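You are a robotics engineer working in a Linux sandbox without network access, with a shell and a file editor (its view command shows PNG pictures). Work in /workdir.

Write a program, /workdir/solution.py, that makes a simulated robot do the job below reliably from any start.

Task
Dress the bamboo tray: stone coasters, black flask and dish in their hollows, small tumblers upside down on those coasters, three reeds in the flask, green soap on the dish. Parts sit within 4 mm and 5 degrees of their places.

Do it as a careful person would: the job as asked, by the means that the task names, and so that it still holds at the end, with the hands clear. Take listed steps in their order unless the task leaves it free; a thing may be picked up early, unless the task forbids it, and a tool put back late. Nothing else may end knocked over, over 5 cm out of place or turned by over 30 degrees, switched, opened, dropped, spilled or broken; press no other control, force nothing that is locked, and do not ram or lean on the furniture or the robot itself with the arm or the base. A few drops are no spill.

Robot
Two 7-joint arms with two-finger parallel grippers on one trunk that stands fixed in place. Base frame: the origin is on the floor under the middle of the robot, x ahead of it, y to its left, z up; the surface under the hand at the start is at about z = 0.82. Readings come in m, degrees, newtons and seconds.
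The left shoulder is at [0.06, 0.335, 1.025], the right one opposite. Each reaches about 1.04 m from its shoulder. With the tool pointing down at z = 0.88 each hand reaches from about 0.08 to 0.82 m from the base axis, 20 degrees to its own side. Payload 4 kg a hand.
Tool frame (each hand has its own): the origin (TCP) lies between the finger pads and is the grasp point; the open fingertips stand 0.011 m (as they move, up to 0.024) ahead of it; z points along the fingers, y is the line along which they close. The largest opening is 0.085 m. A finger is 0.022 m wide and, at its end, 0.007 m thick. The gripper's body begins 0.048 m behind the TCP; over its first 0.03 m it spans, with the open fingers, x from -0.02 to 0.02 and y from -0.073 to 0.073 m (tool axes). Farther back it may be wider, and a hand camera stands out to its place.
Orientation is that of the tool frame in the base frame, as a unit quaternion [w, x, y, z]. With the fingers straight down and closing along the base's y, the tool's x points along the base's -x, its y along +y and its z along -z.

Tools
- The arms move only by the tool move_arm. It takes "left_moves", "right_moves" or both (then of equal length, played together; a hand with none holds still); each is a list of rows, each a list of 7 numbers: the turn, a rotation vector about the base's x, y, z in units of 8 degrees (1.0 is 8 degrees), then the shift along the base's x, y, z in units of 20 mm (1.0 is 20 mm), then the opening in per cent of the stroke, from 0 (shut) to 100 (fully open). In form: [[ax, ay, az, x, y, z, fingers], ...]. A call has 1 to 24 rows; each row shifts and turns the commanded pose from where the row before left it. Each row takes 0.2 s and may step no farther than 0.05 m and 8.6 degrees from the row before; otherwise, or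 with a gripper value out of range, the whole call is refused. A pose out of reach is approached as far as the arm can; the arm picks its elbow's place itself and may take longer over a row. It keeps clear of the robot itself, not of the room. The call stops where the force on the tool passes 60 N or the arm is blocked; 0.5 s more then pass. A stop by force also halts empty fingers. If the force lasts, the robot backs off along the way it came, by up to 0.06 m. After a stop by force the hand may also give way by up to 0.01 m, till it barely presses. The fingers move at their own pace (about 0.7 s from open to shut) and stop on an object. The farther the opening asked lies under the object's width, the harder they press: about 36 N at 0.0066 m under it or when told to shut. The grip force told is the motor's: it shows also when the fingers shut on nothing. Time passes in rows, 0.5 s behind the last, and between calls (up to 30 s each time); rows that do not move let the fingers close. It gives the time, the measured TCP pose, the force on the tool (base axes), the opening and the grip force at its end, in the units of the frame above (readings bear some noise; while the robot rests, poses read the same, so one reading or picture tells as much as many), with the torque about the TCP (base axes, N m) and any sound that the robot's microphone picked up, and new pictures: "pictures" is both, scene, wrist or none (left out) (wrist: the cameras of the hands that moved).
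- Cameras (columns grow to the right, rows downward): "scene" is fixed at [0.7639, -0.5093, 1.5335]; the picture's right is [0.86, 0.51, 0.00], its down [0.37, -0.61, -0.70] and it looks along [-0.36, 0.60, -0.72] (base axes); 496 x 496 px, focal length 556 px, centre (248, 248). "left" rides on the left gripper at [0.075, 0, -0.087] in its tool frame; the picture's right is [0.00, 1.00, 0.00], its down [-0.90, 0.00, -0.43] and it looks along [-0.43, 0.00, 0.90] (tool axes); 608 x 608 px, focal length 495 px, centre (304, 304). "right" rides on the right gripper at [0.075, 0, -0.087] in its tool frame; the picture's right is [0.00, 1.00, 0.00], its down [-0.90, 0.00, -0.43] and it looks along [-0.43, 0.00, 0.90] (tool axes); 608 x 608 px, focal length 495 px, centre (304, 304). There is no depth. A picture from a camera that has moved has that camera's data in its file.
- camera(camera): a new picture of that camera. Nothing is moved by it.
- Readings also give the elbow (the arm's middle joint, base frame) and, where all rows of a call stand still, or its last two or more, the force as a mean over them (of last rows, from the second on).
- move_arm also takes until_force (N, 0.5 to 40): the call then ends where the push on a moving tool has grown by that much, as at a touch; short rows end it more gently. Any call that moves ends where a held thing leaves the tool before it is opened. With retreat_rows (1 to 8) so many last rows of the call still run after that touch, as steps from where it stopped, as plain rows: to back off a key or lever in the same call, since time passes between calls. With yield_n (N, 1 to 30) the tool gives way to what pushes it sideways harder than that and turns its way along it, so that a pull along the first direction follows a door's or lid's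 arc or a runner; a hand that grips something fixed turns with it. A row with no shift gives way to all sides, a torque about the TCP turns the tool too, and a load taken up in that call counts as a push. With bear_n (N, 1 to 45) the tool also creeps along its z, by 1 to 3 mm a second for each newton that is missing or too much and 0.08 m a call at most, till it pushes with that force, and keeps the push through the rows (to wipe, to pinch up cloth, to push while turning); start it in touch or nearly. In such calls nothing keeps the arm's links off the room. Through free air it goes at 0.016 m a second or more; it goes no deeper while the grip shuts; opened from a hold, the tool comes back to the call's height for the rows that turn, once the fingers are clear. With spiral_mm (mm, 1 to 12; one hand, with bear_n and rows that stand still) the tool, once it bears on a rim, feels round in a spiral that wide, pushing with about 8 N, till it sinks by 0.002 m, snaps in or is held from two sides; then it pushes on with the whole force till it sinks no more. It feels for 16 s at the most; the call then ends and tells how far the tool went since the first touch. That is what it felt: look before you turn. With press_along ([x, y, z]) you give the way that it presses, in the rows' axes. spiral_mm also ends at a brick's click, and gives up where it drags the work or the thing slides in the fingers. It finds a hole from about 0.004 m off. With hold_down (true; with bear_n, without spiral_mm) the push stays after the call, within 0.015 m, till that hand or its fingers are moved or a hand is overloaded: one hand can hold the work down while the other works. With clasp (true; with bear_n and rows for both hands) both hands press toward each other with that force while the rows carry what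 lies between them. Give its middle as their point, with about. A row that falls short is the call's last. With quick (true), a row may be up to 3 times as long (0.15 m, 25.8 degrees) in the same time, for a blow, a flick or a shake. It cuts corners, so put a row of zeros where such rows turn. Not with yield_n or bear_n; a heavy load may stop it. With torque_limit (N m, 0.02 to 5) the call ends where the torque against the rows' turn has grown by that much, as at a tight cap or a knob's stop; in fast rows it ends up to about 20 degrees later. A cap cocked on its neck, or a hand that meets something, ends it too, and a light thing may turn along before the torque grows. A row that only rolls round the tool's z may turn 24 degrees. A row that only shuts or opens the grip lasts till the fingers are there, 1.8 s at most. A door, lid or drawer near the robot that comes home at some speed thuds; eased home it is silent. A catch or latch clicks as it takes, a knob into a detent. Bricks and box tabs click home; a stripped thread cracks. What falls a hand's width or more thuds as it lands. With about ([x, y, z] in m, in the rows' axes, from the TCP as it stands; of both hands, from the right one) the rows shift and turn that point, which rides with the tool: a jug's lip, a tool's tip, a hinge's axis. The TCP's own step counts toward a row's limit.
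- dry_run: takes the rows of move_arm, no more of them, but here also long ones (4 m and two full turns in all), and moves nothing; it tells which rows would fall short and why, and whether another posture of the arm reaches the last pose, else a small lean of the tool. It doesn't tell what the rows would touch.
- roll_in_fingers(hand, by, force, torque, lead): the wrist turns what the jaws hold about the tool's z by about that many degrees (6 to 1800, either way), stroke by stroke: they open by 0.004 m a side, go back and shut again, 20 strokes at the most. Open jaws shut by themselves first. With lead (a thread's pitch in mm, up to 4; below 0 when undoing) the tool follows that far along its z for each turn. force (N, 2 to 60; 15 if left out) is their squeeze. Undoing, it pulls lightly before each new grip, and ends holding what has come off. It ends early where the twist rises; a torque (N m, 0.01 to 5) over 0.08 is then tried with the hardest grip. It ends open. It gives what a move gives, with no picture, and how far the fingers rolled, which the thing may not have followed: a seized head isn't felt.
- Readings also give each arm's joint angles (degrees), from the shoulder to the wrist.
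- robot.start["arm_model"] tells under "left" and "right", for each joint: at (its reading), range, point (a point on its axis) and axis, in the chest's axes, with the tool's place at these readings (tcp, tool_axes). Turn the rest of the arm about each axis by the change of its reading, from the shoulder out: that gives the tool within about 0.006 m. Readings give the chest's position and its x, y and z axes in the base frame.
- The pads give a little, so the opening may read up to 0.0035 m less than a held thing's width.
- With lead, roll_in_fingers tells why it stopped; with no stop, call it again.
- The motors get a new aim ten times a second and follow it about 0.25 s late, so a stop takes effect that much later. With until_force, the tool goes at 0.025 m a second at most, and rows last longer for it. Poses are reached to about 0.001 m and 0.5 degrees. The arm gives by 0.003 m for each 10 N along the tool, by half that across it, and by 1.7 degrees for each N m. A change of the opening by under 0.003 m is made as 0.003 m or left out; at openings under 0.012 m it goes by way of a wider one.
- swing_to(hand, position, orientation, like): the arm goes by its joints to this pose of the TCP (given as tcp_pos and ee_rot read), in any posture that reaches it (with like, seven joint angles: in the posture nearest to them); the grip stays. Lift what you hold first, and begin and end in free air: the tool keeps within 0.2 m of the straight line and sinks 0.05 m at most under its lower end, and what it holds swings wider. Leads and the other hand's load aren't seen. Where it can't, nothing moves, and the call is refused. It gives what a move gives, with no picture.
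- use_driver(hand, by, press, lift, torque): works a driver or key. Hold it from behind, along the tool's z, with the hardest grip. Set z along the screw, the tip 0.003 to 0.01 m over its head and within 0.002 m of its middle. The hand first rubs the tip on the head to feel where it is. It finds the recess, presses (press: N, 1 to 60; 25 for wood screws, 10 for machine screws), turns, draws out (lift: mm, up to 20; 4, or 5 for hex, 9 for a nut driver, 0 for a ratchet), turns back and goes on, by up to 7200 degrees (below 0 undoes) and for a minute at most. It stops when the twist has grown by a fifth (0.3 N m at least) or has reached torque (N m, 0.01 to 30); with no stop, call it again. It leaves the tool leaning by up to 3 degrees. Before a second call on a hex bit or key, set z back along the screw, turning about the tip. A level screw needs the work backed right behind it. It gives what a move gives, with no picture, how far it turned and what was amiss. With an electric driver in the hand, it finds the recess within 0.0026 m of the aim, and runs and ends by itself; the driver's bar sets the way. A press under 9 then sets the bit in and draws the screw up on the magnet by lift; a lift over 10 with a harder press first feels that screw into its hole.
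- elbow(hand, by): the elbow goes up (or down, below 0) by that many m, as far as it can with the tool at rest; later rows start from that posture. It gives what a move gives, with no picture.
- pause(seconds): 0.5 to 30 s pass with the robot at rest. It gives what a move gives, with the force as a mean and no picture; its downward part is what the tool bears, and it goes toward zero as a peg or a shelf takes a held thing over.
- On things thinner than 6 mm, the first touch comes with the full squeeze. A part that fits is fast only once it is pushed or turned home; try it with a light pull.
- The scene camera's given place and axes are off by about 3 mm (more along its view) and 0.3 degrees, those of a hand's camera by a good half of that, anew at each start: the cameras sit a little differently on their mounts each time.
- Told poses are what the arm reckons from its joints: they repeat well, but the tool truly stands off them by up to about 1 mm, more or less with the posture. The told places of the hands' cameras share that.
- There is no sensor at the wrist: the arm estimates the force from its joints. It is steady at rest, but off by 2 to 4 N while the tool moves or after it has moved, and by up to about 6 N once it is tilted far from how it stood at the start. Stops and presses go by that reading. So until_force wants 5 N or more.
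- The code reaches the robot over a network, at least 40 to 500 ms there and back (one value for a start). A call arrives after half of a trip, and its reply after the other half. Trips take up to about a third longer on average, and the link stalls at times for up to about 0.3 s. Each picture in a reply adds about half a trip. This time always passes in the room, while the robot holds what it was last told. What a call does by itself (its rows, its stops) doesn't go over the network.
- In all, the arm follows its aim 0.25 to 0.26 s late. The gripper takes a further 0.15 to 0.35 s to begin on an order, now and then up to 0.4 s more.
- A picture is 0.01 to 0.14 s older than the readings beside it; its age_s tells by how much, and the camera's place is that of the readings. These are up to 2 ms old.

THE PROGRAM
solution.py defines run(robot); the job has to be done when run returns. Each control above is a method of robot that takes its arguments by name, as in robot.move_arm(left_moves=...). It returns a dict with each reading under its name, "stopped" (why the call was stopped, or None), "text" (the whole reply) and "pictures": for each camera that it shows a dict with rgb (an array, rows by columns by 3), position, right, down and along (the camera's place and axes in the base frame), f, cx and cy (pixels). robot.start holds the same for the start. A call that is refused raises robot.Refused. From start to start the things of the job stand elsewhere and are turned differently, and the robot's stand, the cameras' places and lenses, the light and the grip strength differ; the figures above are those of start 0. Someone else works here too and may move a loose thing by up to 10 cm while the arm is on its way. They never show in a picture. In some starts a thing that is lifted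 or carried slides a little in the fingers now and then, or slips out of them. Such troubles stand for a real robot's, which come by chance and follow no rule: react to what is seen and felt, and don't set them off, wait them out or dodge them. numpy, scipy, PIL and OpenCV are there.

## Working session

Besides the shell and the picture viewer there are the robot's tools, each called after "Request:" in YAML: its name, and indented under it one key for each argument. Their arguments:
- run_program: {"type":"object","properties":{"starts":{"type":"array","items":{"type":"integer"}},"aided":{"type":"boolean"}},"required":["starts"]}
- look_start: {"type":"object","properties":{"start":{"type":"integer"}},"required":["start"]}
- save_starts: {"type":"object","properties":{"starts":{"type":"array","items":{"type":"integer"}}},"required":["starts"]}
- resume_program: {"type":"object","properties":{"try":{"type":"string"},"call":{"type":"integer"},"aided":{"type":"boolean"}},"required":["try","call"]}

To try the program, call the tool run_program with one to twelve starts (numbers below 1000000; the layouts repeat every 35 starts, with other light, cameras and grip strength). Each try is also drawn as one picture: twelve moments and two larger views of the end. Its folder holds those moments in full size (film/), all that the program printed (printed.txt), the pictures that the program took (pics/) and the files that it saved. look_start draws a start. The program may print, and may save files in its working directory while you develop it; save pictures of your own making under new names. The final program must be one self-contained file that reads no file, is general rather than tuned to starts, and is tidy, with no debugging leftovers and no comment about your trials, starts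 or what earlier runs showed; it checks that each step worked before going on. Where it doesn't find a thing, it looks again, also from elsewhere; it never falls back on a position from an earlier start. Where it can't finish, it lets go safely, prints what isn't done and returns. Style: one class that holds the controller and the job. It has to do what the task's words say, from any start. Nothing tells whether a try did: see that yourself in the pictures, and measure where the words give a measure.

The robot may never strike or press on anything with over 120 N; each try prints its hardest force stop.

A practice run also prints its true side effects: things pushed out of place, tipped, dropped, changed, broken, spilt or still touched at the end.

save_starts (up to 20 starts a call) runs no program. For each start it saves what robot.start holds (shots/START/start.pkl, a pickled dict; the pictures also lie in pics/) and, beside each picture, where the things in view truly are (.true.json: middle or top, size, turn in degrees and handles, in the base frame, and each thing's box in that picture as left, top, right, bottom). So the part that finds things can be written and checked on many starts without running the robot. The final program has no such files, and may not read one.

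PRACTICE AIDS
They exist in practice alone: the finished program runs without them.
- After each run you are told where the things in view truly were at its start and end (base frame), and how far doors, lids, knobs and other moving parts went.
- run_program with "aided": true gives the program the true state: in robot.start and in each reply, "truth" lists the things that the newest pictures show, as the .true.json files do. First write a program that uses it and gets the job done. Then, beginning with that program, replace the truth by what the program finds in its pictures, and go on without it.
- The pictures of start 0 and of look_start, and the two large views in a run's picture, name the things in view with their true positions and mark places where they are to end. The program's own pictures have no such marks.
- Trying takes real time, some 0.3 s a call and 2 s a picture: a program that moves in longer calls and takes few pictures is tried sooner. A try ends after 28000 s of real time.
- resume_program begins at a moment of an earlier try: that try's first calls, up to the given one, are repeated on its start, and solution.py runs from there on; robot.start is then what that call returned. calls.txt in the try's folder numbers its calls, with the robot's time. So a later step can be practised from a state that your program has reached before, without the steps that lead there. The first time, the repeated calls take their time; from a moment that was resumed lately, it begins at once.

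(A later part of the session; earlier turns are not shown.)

```bash
cd /workdir/dev && wc -l p1_head.py p2_vision.py p3_motion.py p4_job.py && cat p1_head.py
```

```text
  311 p1_head.py
  246 p2_vision.py
  340 p3_motion.py
  470 p4_job.py
 1367 total
"""Dresses the bamboo tray with coasters, flask, dish, upturned tumblers, reeds and soap.

Things are found by fitting their edges to the pictures of the hand cameras. Grasps and
paths are chosen for reach and clearance. Every step is checked and redone if it failed.
Lengths are in metres; poses are 4 x 4 transforms, a thing's with its origin under its middle.
"""
from contextlib import suppress
from itertools import product
from types import SimpleNamespace as Record

import cv2
import numpy as np
from scipy import ndimage
from scipy.spatial.transform import Rotation


# ---------------------------------------------------------------- geometry

UP = np.array([0.0, 0.0, 1.0])


def frame(position=(0, 0, 0), rotation=None):
    pose = np.eye(4)
    pose[:3, 3] = position
    if rotation is not None:
        pose[:3, :3] = rotation
    return pose


def turn(axis, degrees):
    return frame(rotation=Rotation.from_euler(axis, degrees, degrees=True).as_matrix())


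def raised(pose, height):
    return frame(height * UP) @ pose


def inverse(pose):
    return np.linalg.inv(pose)


def carried(pose, points):
    """Points of a frame (or of several frames), told in the parent frame."""
    points = np.asarray(points, float)
    if points.ndim == 1:
        return pose[..., :3, :3] @ points + pose[..., :3, 3]
    return points @ np.swapaxes(pose[..., :3, :3], -1, -2) + pose[..., None, :3, 3]


def twisted(pose, twist):
    """The pose shifted by twist[:3] and turned about its own origin by twist[3:], in the parent's axes."""
    return frame(pose[:3, 3] + twist[:3], Rotation.from_rotvec(twist[3:]).as_matrix() @ pose[:3, :3])


def twist_between(start, end):
    return np.r_[end[:3, 3] - start[:3, 3], Rotation.from_matrix(end[:3, :3] @ start[:3, :3].T).as_rotvec()]


def way_between(start, end, count):
    """Evenly spaced poses after one pose and up to another."""
    twists = np.outer(np.arange(1, count + 1) / count, twist_between(start, end))
    poses = np.tile(start, (count, 1, 1))
    poses[:, :3, 3] += twists[:, :3]
    poses[:, :3, :3] = Rotation.from_rotvec(twists[:, 3:]).as_matrix() @ start[:3, :3]
    return poses


def length(vectors):
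    return np.linalg.norm(vectors, axis=-1)


def unit(vectors):
    return vectors / (length(vectors)[..., None] + 1e-12)


def angle(first, second, about=None):
    """Degrees from one direction to another, with a sign if an axis is given."""
    normal = np.cross(first, second)
    sine = length(normal) if about is None else (normal * about).sum(-1)
    return np.degrees(np.arctan2(sine, (first * second).sum(-1)))


def on_level(eye, points, height):
    """Where the lines of sight through points meet a level."""
    return eye + (points - eye) * (height - eye[2]) / (points[..., 2:] - eye[2])


def ring(half_x, half_y, corner, z, x=0.0):
    """Corners of a level rectangle with rounded corners; a circle if these take it all."""
    steps = 12 if corner >= half_y else 3 if corner else 0
    angles = (np.arange(4)[:, None] + np.linspace(0, 1, steps + 1)) * np.pi / 2
    signs = np.array([[1, 1], [-1, 1], [-1, -1], [1, -1]])[:, None]
    points = signs * [half_x - corner, half_y - corner] + corner * np.stack([np.cos(angles), np.sin(angles)], -1)
    points = (points[:, :-1] if corner >= half_y else points).reshape(-1, 2)
    return np.c_[points + [x, 0], np.full(len(points), z)]


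def circle(radius, z, x=0.0):
    return ring(radius, radius, radius, z, x)


def body_edges(rings, sharp, ribbed=False):
    """Edges of the body spanned by rings, as rows of start, end, two face normals and sharpness."""
    rings = np.array(rings)
    ahead = np.roll(rings, -1, 1)
    cap = np.broadcast_to(UP, (1,) + rings.shape[1:])
    sides = unit(np.cross(ahead[:-1] - rings[:-1], rings[1:] - rings[:-1]))
    faces = np.concatenate([-cap, sides, cap])
    ones = np.ones(rings.shape[:2] + (1,))
    around = np.concatenate([rings, ahead, faces[:-1], faces[1:], ones * np.reshape(sharp, (-1, 1, 1))], -1)
    upward = np.concatenate([rings[:-1], rings[1:], sides, np.roll(sides, 1, 1), ones[1:] * ribbed], -1)
    return np.vstack([around.reshape(-1, 13), upward.reshape(-1, 13)])


def box_edges(half_x, half_y, height):
    return body_edges([ring(half_x - 0.0005, half_y - 0.0005, 0, 0), ring(half_x, half_y, 0, height)], [1, 1], True)


def block_edges(profile, corner, sharp):
    return body_edges([ring(half_x, half_y, corner, z) for half_x, half_y, z in profile], sharp)


def round_edges(profile, sharp=(0, 0, 0, 0)):
    return body_edges([circle(radius, z) for radius, z in profile], sharp)


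def disc_edges(radius, height, bevel):
    return round_edges([(radius - bevel, 0), (radius, bevel), (radius, height - bevel), (radius - bevel, height)])


def face_edges(outline):
    """Edges of an outline on an upward face."""
    up = np.broadcast_to(UP, outline.shape)
    return np.c_[outline, np.roll(outline, -1, 0), up, up, np.ones(len(outline))]


def solid(pose, half, is_round=False):
    """A box or cylinder about the origin of a frame."""
    return Record(pose=pose, half=np.asarray(half, float), is_round=is_round)


def distance(body, points):
    """How far points lie outside a solid; negative within it."""
    local = (points - body.pose[:3, 3]) @ body.pose[:3, :3]
    beyond = np.abs(local) - body.half
    if body.is_round:
        beyond = np.stack([length(local[..., :2]) - body.half[0], beyond[..., 2]], -1)
    return length(np.maximum(beyond, 0)) + np.minimum(beyond.max(-1), 0)


def hides(body, eye, points):
    """Which of the points a solid hides from an eye."""
    start = (eye - body.pose[:3, 3]) @ body.pose[:3, :3]
    rays = unit(points - eye) @ body.pose[:3, :3] + 1e-9
    crossings = np.stack([(-body.half - start) / rays, (body.half - start) / rays])
    enter, leave = crossings.min(0).max(1), crossings.max(0).min(1)
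    if body.is_round:
        square, half_slope = (rays[:, :2] ** 2).sum(1), rays[:, :2] @ start[:2]
        root = np.sqrt(np.maximum(half_slope ** 2 - square * (start[:2] @ start[:2] - body.half[0] ** 2), 0))
        enter, leave = np.maximum(enter, (-half_slope - root) / square), np.minimum(leave, (root - half_slope) / square)
    return (enter < leave) & (leave > 0) & (enter < length(points - eye) - 0.0025)


# ---------------------------------------------------------------- the things

def shape(half, edges, tint, repeat=1, grip=0.0, proof=0.42, falls=(), is_clear=False):
    """A kind of thing.

    half: half its size. tint: bounds on the logarithms of red over green and of blue over green,
    against those of the counter. repeat: the turn that leaves it alike. grip: how deep the pads
    take it. proof: the share of its edges that a picture has to bear out. falls: turns by which
    it may come to lie.
    """
    return Record(half=np.array(half), edges=np.vstack(edges), tint=tint, repeat=repeat, is_round=repeat < 90,
                  grip=grip, proof=proof, rests=[np.eye(4), *(turn(*fall) for fall in falls)], is_clear=is_clear)


COUNTER = 0.82
WORKSPACE = (0.3, -0.65), (0.95, 0.65)
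COASTER_HOLLOWS, FLASK_HOLLOW, DISH_HOLLOW = (-0.126, -0.042), 0.042, 0.126
FLASK_HOLES, STAND_HOLES = ((0.0, 0.0), (-0.0164, -6.5), (0.0164, 6.5)), (-0.032, 0.0, 0.032)
TRAY_DEPTH, DISH_DEPTH, FLASK_DEPTH, STAND_DEPTH = 0.003, 0.004, 0.055, 0.028

SHAPES = {
    "tray": shape(
        (0.17, 0.048, 0.007),
        [box_edges(0.1699, 0.0479, 0.014), *(face_edges(circle(0.0338, 0.014, x)) for x in COASTER_HOLLOWS),
         face_edges(ring(0.0288, 0.0198, 0, 0.014, FLASK_HOLLOW)),
         face_edges(ring(0.0298, 0.0398, 0, 0.014, DISH_HOLLOW))],
        tint=((0.05, 0.8), (-3.0, -0.25)), repeat=360),
    "stand": shape(
        (0.046, 0.022, 0.017), [box_edges(0.046, 0.022, 0.034)], tint=((0.05, 0.4), (-0.6, -0.05)), repeat=180,
        proof=0.48),
    "coaster": shape(
        (0.032, 0.032, 0.0055), [disc_edges(0.0319, 0.011, 0.0009)], tint=((-0.3, 0.06), (-0.1, 0.4)),
        grip=0.008, proof=0.5),
    "flask": shape(
        (0.027, 0.018, 0.035),
        [block_edges([(0.0255, 0.0165, 0), (0.0269, 0.0179, 0.0014), (0.0269, 0.0179, 0.0569),
                      (0.0251, 0.0161, 0.0603)], 0.0025, [0, 0, 0, 0]),
         block_edges([(0.0239, 0.0139, 0.0603), (0.0239, 0.0139, 0.0692), (0.0232, 0.0132, 0.07)], 0.0017, [0, 0, 0]),
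         *(face_edges(circle(0.005, 0.07, x)) for x, _ in FLASK_HOLES)],
        tint=((-0.5, 0.5), (-0.7, 0.6)), repeat=180, grip=0.032, falls=[("x", 90), ("y", 90)]),
    "dish": shape(
        (0.028, 0.038, 0.0075),
        [block_edges([(0.0277, 0.0377, 0), (0.0279, 0.0379, 0.0002), (0.0279, 0.0379, 0.0146),
                      (0.0271, 0.0371, 0.015)], 0.0011, [0, 0, 1, 0]), face_edges(circle(0.0239, 0.015))],
        tint=((0.15, 0.9), (-4.0, -0.5)), repeat=180, grip=0.0103, proof=0.48, falls=[("x", 180)]),
    "soap": shape(
        (0.021, 0.021, 0.0085), [disc_edges(0.0209, 0.017, 0.0015)], tint=((-0.6, -0.1), (-0.45, 0.15)), grip=0.0105),
    "tumbler": shape(
        (0.0278, 0.0278, 0.039),
        [round_edges([(0.0238, 0), (0.0262, 0.0325), (0.0278, 0.066), (0.0278, 0.078)], [0, 0, 0, 1]),
         round_edges([(0.0215, 0.014), (0.023, 0.0255), (0.0251, 0.078)], [0, 0, 1])],
        tint=((-0.1, 0.1), (-0.2, 0.2)), grip=0.024, proof=0.38, falls=[("x", 180), ("y", 88.5)], is_clear=True),
    "reed": shape(
        (0.003, 0.003, 0.085), [disc_edges(0.003, 0.17, 0.0003), face_edges(circle(0.0027, 0.17))],
        tint=((-0.03, 0.27), (-0.55, -0.02)), grip=0.018, falls=[("y", 90)]),
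}


# ---------------------------------------------------------------- the robot

SIDES = {"left": 1, "right": -1}
STROKE = 0.0853
REACH = 40
UPPER_ARM, FOREARM, WRIST = 0.4208, 0.3143, 0.3095
PAD_HALF_WIDTH, PAD_LENGTH = 0.011, 0.0375
PAD = np.array(list(product(np.linspace(-1, 1, 23) * PAD_HALF_WIDTH, [0], np.linspace(-PAD_LENGTH, 0, 38))))
LEANS = (-25, -15, 0, 10, 18, 25, 32, 40, 50, 60, 70)
TAKE_GAP, PUT_GAP = 0.016, 0.008
FIRM_SQUEEZE, LIGHT_SQUEEZE = 0.012, 0.0035
NUDGES = (0, 0, 0.0022, -0.0022, 0, 0.0044, -0.0044)
CRUISE = 0.92
DETOUR, BLOCKED = 14, 1000
# The least, the range of ease and the most: of each joint, of the wrist's span and of its level part.
POSTURE_BOUNDS = np.array([
    (-100, -60, 60, 100), (-35, -5, 80, 100), (-2, -1, 1, 2), (0, 10, 118, 138), (-140, -90, 90, 140),
    (15, 35, 95, 112), (-160, -60, 60, 160), (0.2, 0.3, 0.67, 0.724), (0.15, 0.25, 0.7, 0.8)])
MOUNT = frame((0.075, 0, -0.087), Rotation.from_euler("zy", (90, -25.475), degrees=True).as_matrix())


def pointing(position, heading, lean):
    """A tool that points down, with its camera toward a heading and leaning that way."""
    return frame(position) @ turn("z", heading) @ turn("y", -lean) @ turn("x", 180)


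def shoulder(hand):
    return np.array([0.06, 0.335 * SIDES[hand], 1.025])


def parked(hand):
    """A tool's pose out of the other's way."""
    return pointing((0.42, 0.64 * SIDES[hand], 1.18), 20 * SIDES[hand], 20)


def ready(hand):
    """A tool's pose high over the counter, where the arm is at ease."""
    return pointing((0.59, 0.32 * SIDES[hand], 1.16), 0, 20)


def fingertip(opening):
    """How far the fingertips stand ahead of the tool's origin."""
    return np.sqrt(0.0575 ** 2 - (opening / 2 - 0.0057) ** 2) - 0.0324


def finger_solids(tool, opening):
    tip, half = fingertip(opening), opening / 2
    parts = [(0.004, 0.0195, (0.0118, 0.0044, 0.02)), (0.009, 0.027, (0.009, 0.005, 0.021)),
             (0.018, 0.057, (0.02, 0.018, 0.019))]
    return [solid(tool @ frame((0, side * (half + out), tip - back)), size)
            for side in (1, -1) for out, back, size in parts]


def hand_solids(tool, opening):
    return finger_solids(tool, opening) + [solid(tool @ frame((0, 0, -0.21)), (0.048, 0.048, 0.15), True),
                                           solid(tool @ frame((0.065, 0, -0.125)), (0.04, 0.05, 0.045))]


def pad_edges(opening):
    """Edges of the finger pads that a hand's own camera sees."""
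    tip, x, edges = fingertip(opening), PAD_HALF_WIDTH, []
    root, bend = tip - PAD_LENGTH, tip - 0.005
    for side in (1, -1):
        inner, layer, outer, near, far = side * (opening / 2 + np.array([0, 0.0015, 0.0066, 0.002, 0.0059]))
        for start, end in [((x, outer, root + 0.002), (x, outer, bend)), ((x, layer, root + 0.001), (x, layer, bend)),
                           ((x, near, root), (x, far, root)),
                           ((x - 0.00117, near, tip - 0.00179), (x - 0.00117, far, tip - 0.00179)),
                           ((x - 0.005, inner, tip), (0.005 - x, inner, tip)),
                           ((-x, inner, bend), (-x, inner, root + 0.012))]:
            edges.append(np.r_[start, end, -UP, -UP, 1])
    return np.array(edges)


def hand_spheres(opening):
    """Middles and radii of spheres that fill a hand and its wrist."""
    tip, half, swing = fingertip(opening), opening / 2, np.radians(37 - 44 * opening / STROKE)
    knuckle = np.array([half + 0.0255, tip - 0.051])
    lever = np.array([0.0306 + 0.032 * np.cos(swing), -0.0845 + 0.032 * np.sin(swing)])
    finger = [(x, half + 0.0033, tip - back, 0.0033)
              for x in (-0.0077, 0, 0.0077) for back in (0.0033, 0.011, 0.02, 0.031)]
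    finger += [(x, half + 0.007, tip - back, 0.005) for x in (-0.003, 0.003) for back in (0.012, 0.022, 0.032)]
    finger += [(x, *point, 0.008) for x in (-0.006, 0.006)
               for point in [(half + 0.014, tip - 0.043), *np.linspace(knuckle, lever, 3)]]
    finger += [(x, *point, 0.008) for x in (-0.012, 0.012)
               for point in np.linspace((half + 0.0075, tip - 0.0445), (0.0132, -0.079), 3)]
    body = [(0, y, -0.072, 0.027) for y in (-0.02, 0, 0.02)] + [(0.08, 0, -0.1, 0.024)]
    body += [(0, 0, z, 0.046) for z in np.arange(-0.105, -0.33, -0.03)]
    body += [(0.058, y, -0.151, 0.026) for y in (-0.028, 0, 0.028)]
    body += [(-0.035, y, z, 0.021) for y in (-0.015, 0.015) for z in (-0.092, -0.112)]
    return np.vstack([finger, np.multiply(finger, (1, -1, 1, 1)), body])
```

```bash
cd /workdir/dev && cat p3_motion.py
```

```text
    def known(self):
        return [thing for thing in self.things if thing.is_known]

    def relocate(self, thing, pose):
        """Notes a thing's new pose; what it bears goes with it."""
        change = pose @ inverse(thing.pose)
        thing.pose = pose
        for other in self.things:
            if other.base is thing:
                self.relocate(other, change @ other.pose)

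    def bases(self, thing):
        """The thing and all that it stands on."""
        return [] if thing is None else [thing] + self.bases(thing.base)

    # ------------------------------------------------------------ moving

    def note(self, reply):
        self.readings = reply
        self.tools = {hand: self.told_tool(hand) for hand in SIDES}
        for hand, grip in self.grips.items():
            self.relocate(grip.thing, self.tools[hand] @ grip.pose)

    def play(self, hand, rows, **options):
        """Sends rows of turn and shift with the hand's opening; tells whether all of them ran."""
        fingers = float(np.clip(100 * self.openings[hand] / STROKE, 0, 100))
        for first in range(0, len(rows), 24):
            moves = [[*map(float, row), fingers] for row in rows[first:first + 24]]
            self.note(self.robot.move_arm(**{hand + "_moves": moves}, **options))
            if self.readings["stopped"]:
                return False
        return True

    def move(self, hand, *poses, pace=0.03, **options):
        """Moves a tool straight through poses at a pace per row; tells whether it got there."""
        rows = []
        for start, end in zip((self.tools[hand], *poses), poses):
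            twist = twist_between(start, end)
            count = 1 + int(max(length(twist[:3]) / pace, np.degrees(length(twist[3:])) / 7))
            rows += [np.r_[np.degrees(twist[3:]) / 8, twist[:3] / 0.02] / count] * count
        if not self.play(hand, rows + [np.zeros(6)], **options):
            return False
        miss = twist_between(self.tools[hand], poses[-1])
        return length(miss[:3]) < 0.004 and np.degrees(length(miss[3:])) < 2

    def shift(self, hand, step, **options):
        return self.move(hand, frame(step) @ self.tools[hand], **options)

    def feel(self, hand, pose, pace=0.0015):
        """Moves a tool slowly and stops at a touch; tells whether the way was free."""
        return self.move(hand, pose, pace=pace, until_force=6)

    def set_fingers(self, hand, opening):
        self.openings[hand] = opening
        self.play(hand, [np.zeros(6)] * 5)

    def is_gripping(self, hand, width):
        """Whether the shut fingers stand on something about as wide as this."""
        return (max(width - 0.008, 0.002) < self.readings[hand + "_gripper_width"] < width + 0.004
                and self.readings[hand + "_finger_force"] > 5)

    def look(self, hand):
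        self.play(hand, [np.zeros(6)], pictures="wrist")
        return self.view(hand)

    def follow_route(self, hand, goal):
        route = self.route(hand, goal)
        return route is not None and self.move(hand, *route)

    def travel(self, hand, goal):
        """Takes a tool to a pose by a clear way, setting the arm's posture right if need be; tells whether it did."""
        if self.follow_route(hand, goal) and (hand in self.grips or not self.is_wound(hand)):
            return True
        if not self.readings["stopped"]:
            self.unwind(hand)
        return not self.readings["stopped"] and self.follow_route(hand, goal)

    def is_wound(self, hand):
        """Whether an upper arm has come to lean backward, which drives the first joint toward its end."""
        return self.readings[hand + "_joint angles"][1] < min(self.posture(hand, self.tools[hand])[1], 0) - 12

    def unwind(self, hand):
        """Raises a hand and gives its arm the posture that the plans reckon with."""
        if not self.follow_route(hand, ready(hand)) and not self.readings["stopped"]:
            self.shift(hand, (ready(hand) - self.tools[hand])[2, 3] * UP)
        if not self.readings["stopped"] and self.tools[hand][2, 3] > 1.1:
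            self.swing(hand, ready(hand))

    def swing(self, hand, goal):
        """Takes a tool to a pose high up by the arm's joints, elbow up, if the robot finds a way."""
        side, quaternion = SIDES[hand], np.roll(Rotation.from_matrix(goal[:3, :3]).as_quat(), 1)
        joints = np.multiply(self.posture(hand, goal)[:7], (-side, 1, 1, 1, side, 1, side))
        with suppress(self.robot.Refused):
            self.note(self.robot.swing_to(hand=hand, position=goal[:3, 3].tolist(), orientation=quaternion.tolist(),
                                          like=joints.tolist()))

    def park(self, hand):
        return length((self.tools[hand] - parked(hand))[:3, 3]) < 0.02 or self.travel(hand, parked(hand))

    # ------------------------------------------------------------ planning

    @staticmethod
    def posture(hand, tools):
        """The joint angles for tool poses with the elbow straight up, then the wrist's span and its level part."""
        forward = tools[..., :3, 2]
        wrist = tools[..., :3, 3] - WRIST * forward - shoulder(hand)
        span, hinge = length(wrist)[..., None], unit(np.cross(UP, wrist))
        foot = (UPPER_ARM ** 2 - FOREARM ** 2 + span ** 2) / (2 * span)
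        elbow = foot * unit(wrist) + np.sqrt(np.maximum(UPPER_ARM ** 2 - foot ** 2, 0)) * np.cross(unit(wrist), hinge)
        forearm = unit(wrist - elbow)
        bend = unit(np.cross(forearm, forward))
        heading = np.degrees(np.arctan2(wrist[..., 1], wrist[..., 0]))
        return np.stack([heading, angle(UP, elbow, hinge), 0 * heading, angle(elbow, forearm),
                         angle(hinge, bend, forearm), angle(forearm, forward),
                         angle(bend, -tools[..., :3, 1], forward), span[..., 0], length(wrist[..., :2])], -1)

    def strain(self, hand, tools):
        """How awkward tool poses are for an arm; at least BLOCKED where they are out of reach."""
        values, (least, low, high, most) = self.posture(hand, tools), POSTURE_BOUNDS.T
        excess = np.maximum(np.maximum((low - values) / (low - least), (values - high) / (most - high)), 0)
        return np.where(excess < 1, excess ** 2 + 4 * excess ** 16, BLOCKED * excess).sum(-1)

    def crowding(self, tools, spheres, margin, extra=(), skipped=None, beneath=()):
        """How close a tool's spheres come to things at some poses; at least BLOCKED where they touch one."""
        points, radii = carried(tools, spheres[:, :3]), spheres[:, 3]

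        def gaps(body):
            return (distance(body, points) - radii).min(-1)

        bodies = [(solid(frame(), (9, 9, COUNTER)), 0), *((body, 6) for body in extra)]
        bodies += [(self.body(thing, margin=0.0015 * (thing.kind == "reed")), 6 * (thing not in beneath))
                   for thing in self.known() if thing is not skipped and not self.holder(thing)]
        cost = sum(np.clip(1 - gaps(zone) / 0.01, 0, 3) for zone in self.unseen_zones)
        for body, weight in bodies:
            gap = gaps(body)
            cost = cost + np.where(gap < 0.0008, BLOCKED * (1.1 - 100 * gap), weight * np.exp(-np.abs(gap) / margin))
        return cost

    def spheres(self, hand):
        """Middles and radii of spheres that fill a hand and what it holds."""
        spheres = hand_spheres(max(self.readings[hand + "_gripper_width"], self.openings[hand]))
        if hand not in self.grips:
            return spheres
        grip = self.grips[hand]
        half, radius = grip.thing.shape.half, min(*grip.thing.shape.half, 0.012)
        filling = product(*(np.linspace(radius - size, size - radius, int(size / radius + 0.9)) for size in half))
        filling = carried(grip.pose, np.add(list(filling), half[2] * UP))
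        return np.vstack([spheres, np.c_[filling, np.full(len(filling), radius)]])

    def route(self, hand, goal):
        """The corners of a short way to a pose, or None. It is in reach and clear, or no worse than its start."""
        start, other, spheres = self.tools[hand], self.other(hand), self.spheres(hand)
        other_hand = hand_solids(self.tools[other], self.readings[other + "_gripper_width"])
        most_strain = max(1.1 * BLOCKED, 1.01 * self.strain(hand, start))
        most_crowding = max(BLOCKED, 1.01 * self.crowding(start, spheres, 0.01, other_hand))
        aside, options = unit(np.cross(UP, goal[:3, 3] - start[:3, 3])), []

        def lifted(tool):
            inward = unit((shoulder(hand) - tool[:3, 3]) * (1, 1, 0))
            ways = [(0, 0), (0.06, 1), (0.12, 1), *product((0.04, 0.08, 0.13, 0.2), (0, 0.45))]
            steps = [rise * (UP + slant * inward) for rise, slant in ways] + [0.05 * (UP - 2 * tool[:3, 2])]
            return [frame(step) @ tool for step in steps]

        for first, last in product(lifted(start), lifted(goal)):
            halfway = twisted(first, twist_between(first, last) / 2)
            for middle in [ready(hand)] + [frame(detour * aside) @ halfway for detour in (0, 0.1, -0.1, 0.2, -0.2)]:
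                corners = np.array([start, first, middle, last, goal])
                options.append((length(np.diff(corners[:, :3, 3], axis=0)).sum(), corners))
        best, least = None, np.inf
        for way, corners in sorted(options, key=lambda option: option[0]):
            if way > least:
                break
            tools = np.vstack([way_between(*leg) for leg in zip(corners, corners[1:], (4, 16, 16, 4))])
            strain = self.strain(hand, tools).max()
            if strain < most_strain and way + 0.05 * strain < least:
                crowding = self.crowding(tools, spheres, 0.01, other_hand)
                cost = way + 0.05 * strain + 0.3 * crowding[3:-4].max()
                if crowding.max() < most_crowding and cost < least:
                    best, least = corners, cost
        if best is None:
            return None
        return [end for start, end in zip(best, best[1:]) if not np.allclose(start, end)] or [goal]

    @staticmethod
    def other(hand):
        return "right" if hand == "left" else "left"

    @staticmethod
    def stance(thing, pose):
        """A frame in the middle of a thing whose z is most nearly up, and the half sizes along its axes."""
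        axes, half = pose[:3, :3], thing.shape.half
        upward = int(np.argmax(np.abs(axes[2])))
        order = np.roll([0, 1, 2], 2 - upward)
        up, along = axes[:, upward] * np.sign(axes[2, upward]), axes[:, order[0]]
        if thing.shape.is_round and upward != 2:
            along, order = axes[:, 2], [2, 0, 1]
            up = unit(UP - along * along[2])
        return frame(carried(pose, half[2] * UP), np.c_[along, np.cross(up, along), up]), half[order]

    def grasps(self, thing, pose):
        """Ways to take a thing from above, each with the thing's pose and the pads' middle in the tool's frame."""
        stance, half = self.stance(thing, pose)
        is_standing, is_tall = abs(pose[2, 2]) > 0.7, thing.kind in ("tumbler", "flask")
        # A tall thing that leaves a hard grip is flicked over by it.
        squeeze = LIGHT_SQUEEZE if is_tall and pose[2, 2] > 0.7 else FIRM_SQUEEZE
        depth = thing.shape.grip if is_standing else min(2 * half[2] - 0.0003, half[2] + 0.011, 0.036)
        ways = product(range(0, 360, 15), [0]) if thing.shape.is_round and is_standing else product(
            range(0, 360, 90), (0, 0.25, -0.25, 0.5, -0.5, 0.75, -0.75))
        grasps = []
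        for (heading, shift), lean in product(ways, LEANS):
            along, width = 2 * half[:2][::1 if heading % 180 == 0 else -1]
            if width < 0.078:
                tool = pointing((0, 0, 0), 0, lean)
                pad = carried(tool, PAD + (0, 0, fingertip(width)))
                touch = pad[pad[:, 2] < pad[:, 2].min() + depth].mean(0)
                cost = 3 * shift ** 2
                if is_tall and is_standing:
                    # Pads that end off a tall thing's middle would push it over as they part from it.
                    touch[0] = pad[pad[:, 2] < pad[:, 2].min() + 0.003, 0].mean()
                    cost = (lean / 20) ** 2 + 12 * shift ** 2
                offset = frame((shift * along / 2 - touch[0], 0, half[2] - depth - pad[:, 2].min()))
                held = inverse(stance @ turn("z", heading) @ offset @ tool) @ pose
                if thing.kind in ("reed", "flask"):
                    # Seen end on, a tall thing hides its foot from the camera, and so how it leans in the fingers.
                    eye = (inverse(held) @ MOUNT)[:2, 3]
                    flank = length(np.maximum(np.abs(eye) - thing.shape.half[:2], 0)) * thing.shape.half[2]
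                    cost += 8 * np.exp(-(flank / 0.0005) ** 2)
                grasps.append(Record(thing=thing, width=width, squeeze=squeeze, pose=held, pivot=touch @ tool[:3, :3],
                                     cost=cost, misses=0))
        return grasps

    def cruise(self, thing, pose):
        """How far above a pose a thing, or the hand that comes for it, is clear of all that is low."""
        stance, half = self.stance(thing, pose)
        return max(CRUISE - (stance[2, 3] - half[2]), 0.02)

    def difficulty(self, hand, grasps, poses, gap, rise, beneath):
        """For each grasp and each pose of its thing, how awkward and how tight it is with the fingers ajar."""
        tools = np.array(poses) @ inverse(np.array([grasp.pose for grasp in grasps]))[:, None]
        lean = np.degrees(np.arctan2(tools[..., 2, 0], -tools[..., 2, 2]))
        cost = self.strain(hand, tools) + self.strain(hand, raised(tools, rise)) + ((lean - 20) / 30) ** 2
        cost[(np.abs(tools[..., 2, 1]) > 0.25) | (np.abs(lean - 25) > 55)] = BLOCKED
        widths = np.array([grasp.width for grasp in grasps])
        for width in set(widths):
            chosen = (cost < BLOCKED) & (widths == width)[:, None]
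            if chosen.any():
                cost[chosen] += self.crowding(tools[chosen], hand_spheres(min(width + gap, STROKE)), 0.004,
                                              skipped=grasps[0].thing, beneath=beneath)
        return cost

    def take_costs(self, hand, thing, grasps):
        rise = max(CRUISE - self.stance(thing, thing.pose)[0][2, 3], self.cruise(thing, thing.pose))
        costs = self.difficulty(hand, grasps, [thing.pose], TAKE_GAP, rise, self.bases(thing.base))[:, 0]
        for missed in (grasp for missed_hand, grasp in thing.misses if missed_hand == hand):
            costs += [1 + 2 * (np.linalg.norm(grasp.pose - missed.pose) < 0.6) for grasp in grasps]
        return costs + [grasp.cost for grasp in grasps]

    def put_costs(self, hand, grasps, seat):
        """For each grasp, the cost of the best way to put its thing on a seat, and the thing's spin there."""
        thing = grasps[0].thing
        spins = np.arange(0, 360, max(thing.shape.repeat, 15))
        poses = [self.seat_pose(seat, spin, 0.001) for spin in spins]
        costs = self.difficulty(hand, grasps, poses, PUT_GAP, self.cruise(thing, poses[0]), self.bases(seat.base))
        return costs.min(1), spins[costs.argmin(1)]

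    @staticmethod
    def seat_pose(seat, spin=0.0, rise=0.0):
        """A thing's pose on a seat, spun about its axis and drawn out of the seat."""
        pose = seat.pose if seat.base is None else seat.base.pose @ seat.pose
        outward = pose[:3, 2] if pose[2, 2] > 0.7 else UP
        return frame(rise * outward) @ pose @ turn("z", spin)

    def is_wrong_way_up(self, thing):
        return thing.pose[:3, 2] @ self.seat_pose(thing.seat)[:3, 2] < -0.7

    def plan_pass(self, giver, grasp):
        """The cost of the best handover that turns a thing over, the giver's pose for it and the taker's grasp."""
        taker, thing = self.other(giver), grasp.thing
        regrasps = self.grasps(thing, self.seat_pose(thing.seat))
        offsets = grasp.pose @ inverse(np.array([regrasp.pose for regrasp in regrasps]))
        costs = self.put_costs(taker, regrasps, thing.seat)[0]
        for index, regrasp in enumerate(regrasps):
            points = hand_spheres(regrasp.width + TAKE_GAP)
            gap = min((distance(body, carried(offsets[index], points[:, :3])) - points[:, 3]).min()
                      for body in hand_solids(np.eye(4), grasp.width + PUT_GAP))
            costs[index] += regrasp.cost if gap > 0.002 else BLOCKED
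        sideways = turn("x", -90 * SIDES[giver]) @ pointing((0, 0, 0), 0, 20)
        meetings = np.array([frame((x, y, z)) @ turn("z", yaw) @ sideways
                             for x, y, z, yaw in product((0.5, 0.56), (-0.06, 0, 0.06), (1.09, 1.13), (-15, 0, 15))])
        tools = meetings[:, None] @ offsets
        costs = costs + self.strain(giver, meetings)[:, None] + self.strain(taker, tools)
        costs += 4 * (1 - np.abs(tools[..., 2, 1])) + 2 * (tools[..., 0, 0] < 0)
        meeting, index = np.unravel_index(costs.argmin(), costs.shape)
        return costs.min(), meetings[meeting], regrasps[index]

    def plan_take(self, thing):
        """The cost of the best way to take a thing for its seat, the hand and the grasp.

        A grasp that doesn't lead to the seat is a last resort: the thing is then set down on the way.
        """
        grasps, plans = self.grasps(thing, thing.pose), [(BLOCKED, None, None)]
        for hand in SIDES:
            costs = self.take_costs(hand, thing, grasps)
            usable, costs = [grasp for grasp, cost in zip(grasps, costs) if cost < BLOCKED], costs[costs < BLOCKED]
            if usable:
                onward = (self.plan_pass(hand, usable[costs.argmin()])[0] if self.is_wrong_way_up(thing)
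                          else self.put_costs(hand, usable, thing.seat)[0])
                costs = costs + np.minimum(onward, DETOUR)
                plans.append((costs.min(), hand, usable[costs.argmin()]))
        return min(plans, key=lambda plan: plan[0])

    def rest_poses(self, thing, level=0.0):
        """The ways in which a thing can stay on a level above the counter, each over the origin."""
        poses = []
        for rest in thing.shape.rests[thing.kind == "reed":]:
            stance, half = self.stance(thing, rest)
            poses.append(frame((COUNTER + level + half[2]) * UP - stance[:3, 3]) @ rest)
        return poses

    def spare_seat(self, hand):
        """The free place from which the thing in a hand is best taken anew, or None."""
        grip = self.grips[hand]
        thing, held = grip.thing, grip.thing.pose
        others = [self.body(other) for other in self.known() if other is not thing]
        seats = [Record(base=None, pose=frame((*spot, 0)) @ turn("z", yaw) @ rest, depth=0.0)
                 for spot, yaw, rest in product(self.spots, range(0, 360, 30), self.rest_poses(thing))
                 if (yaw < thing.shape.repeat or rest[2, 2] ** 2 < 0.5)
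                 and all(distance(body, np.r_[spot, COUNTER]) > length(thing.shape.half) for body in others)]
        seats += [thing.home] if thing.home else []
        best, least = None, BLOCKED
        for cost, seat in sorted(((self.put_costs(hand, [grip], seat)[0][0], seat) for seat in seats),
                                 key=lambda option: option[0])[:40]:
            if cost < least:
                thing.pose = self.seat_pose(seat)
                cost += min(self.plan_take(thing)[0], 2 * DETOUR)
            if cost < least:
                best, least = seat, cost
        thing.pose = held
        return best
```

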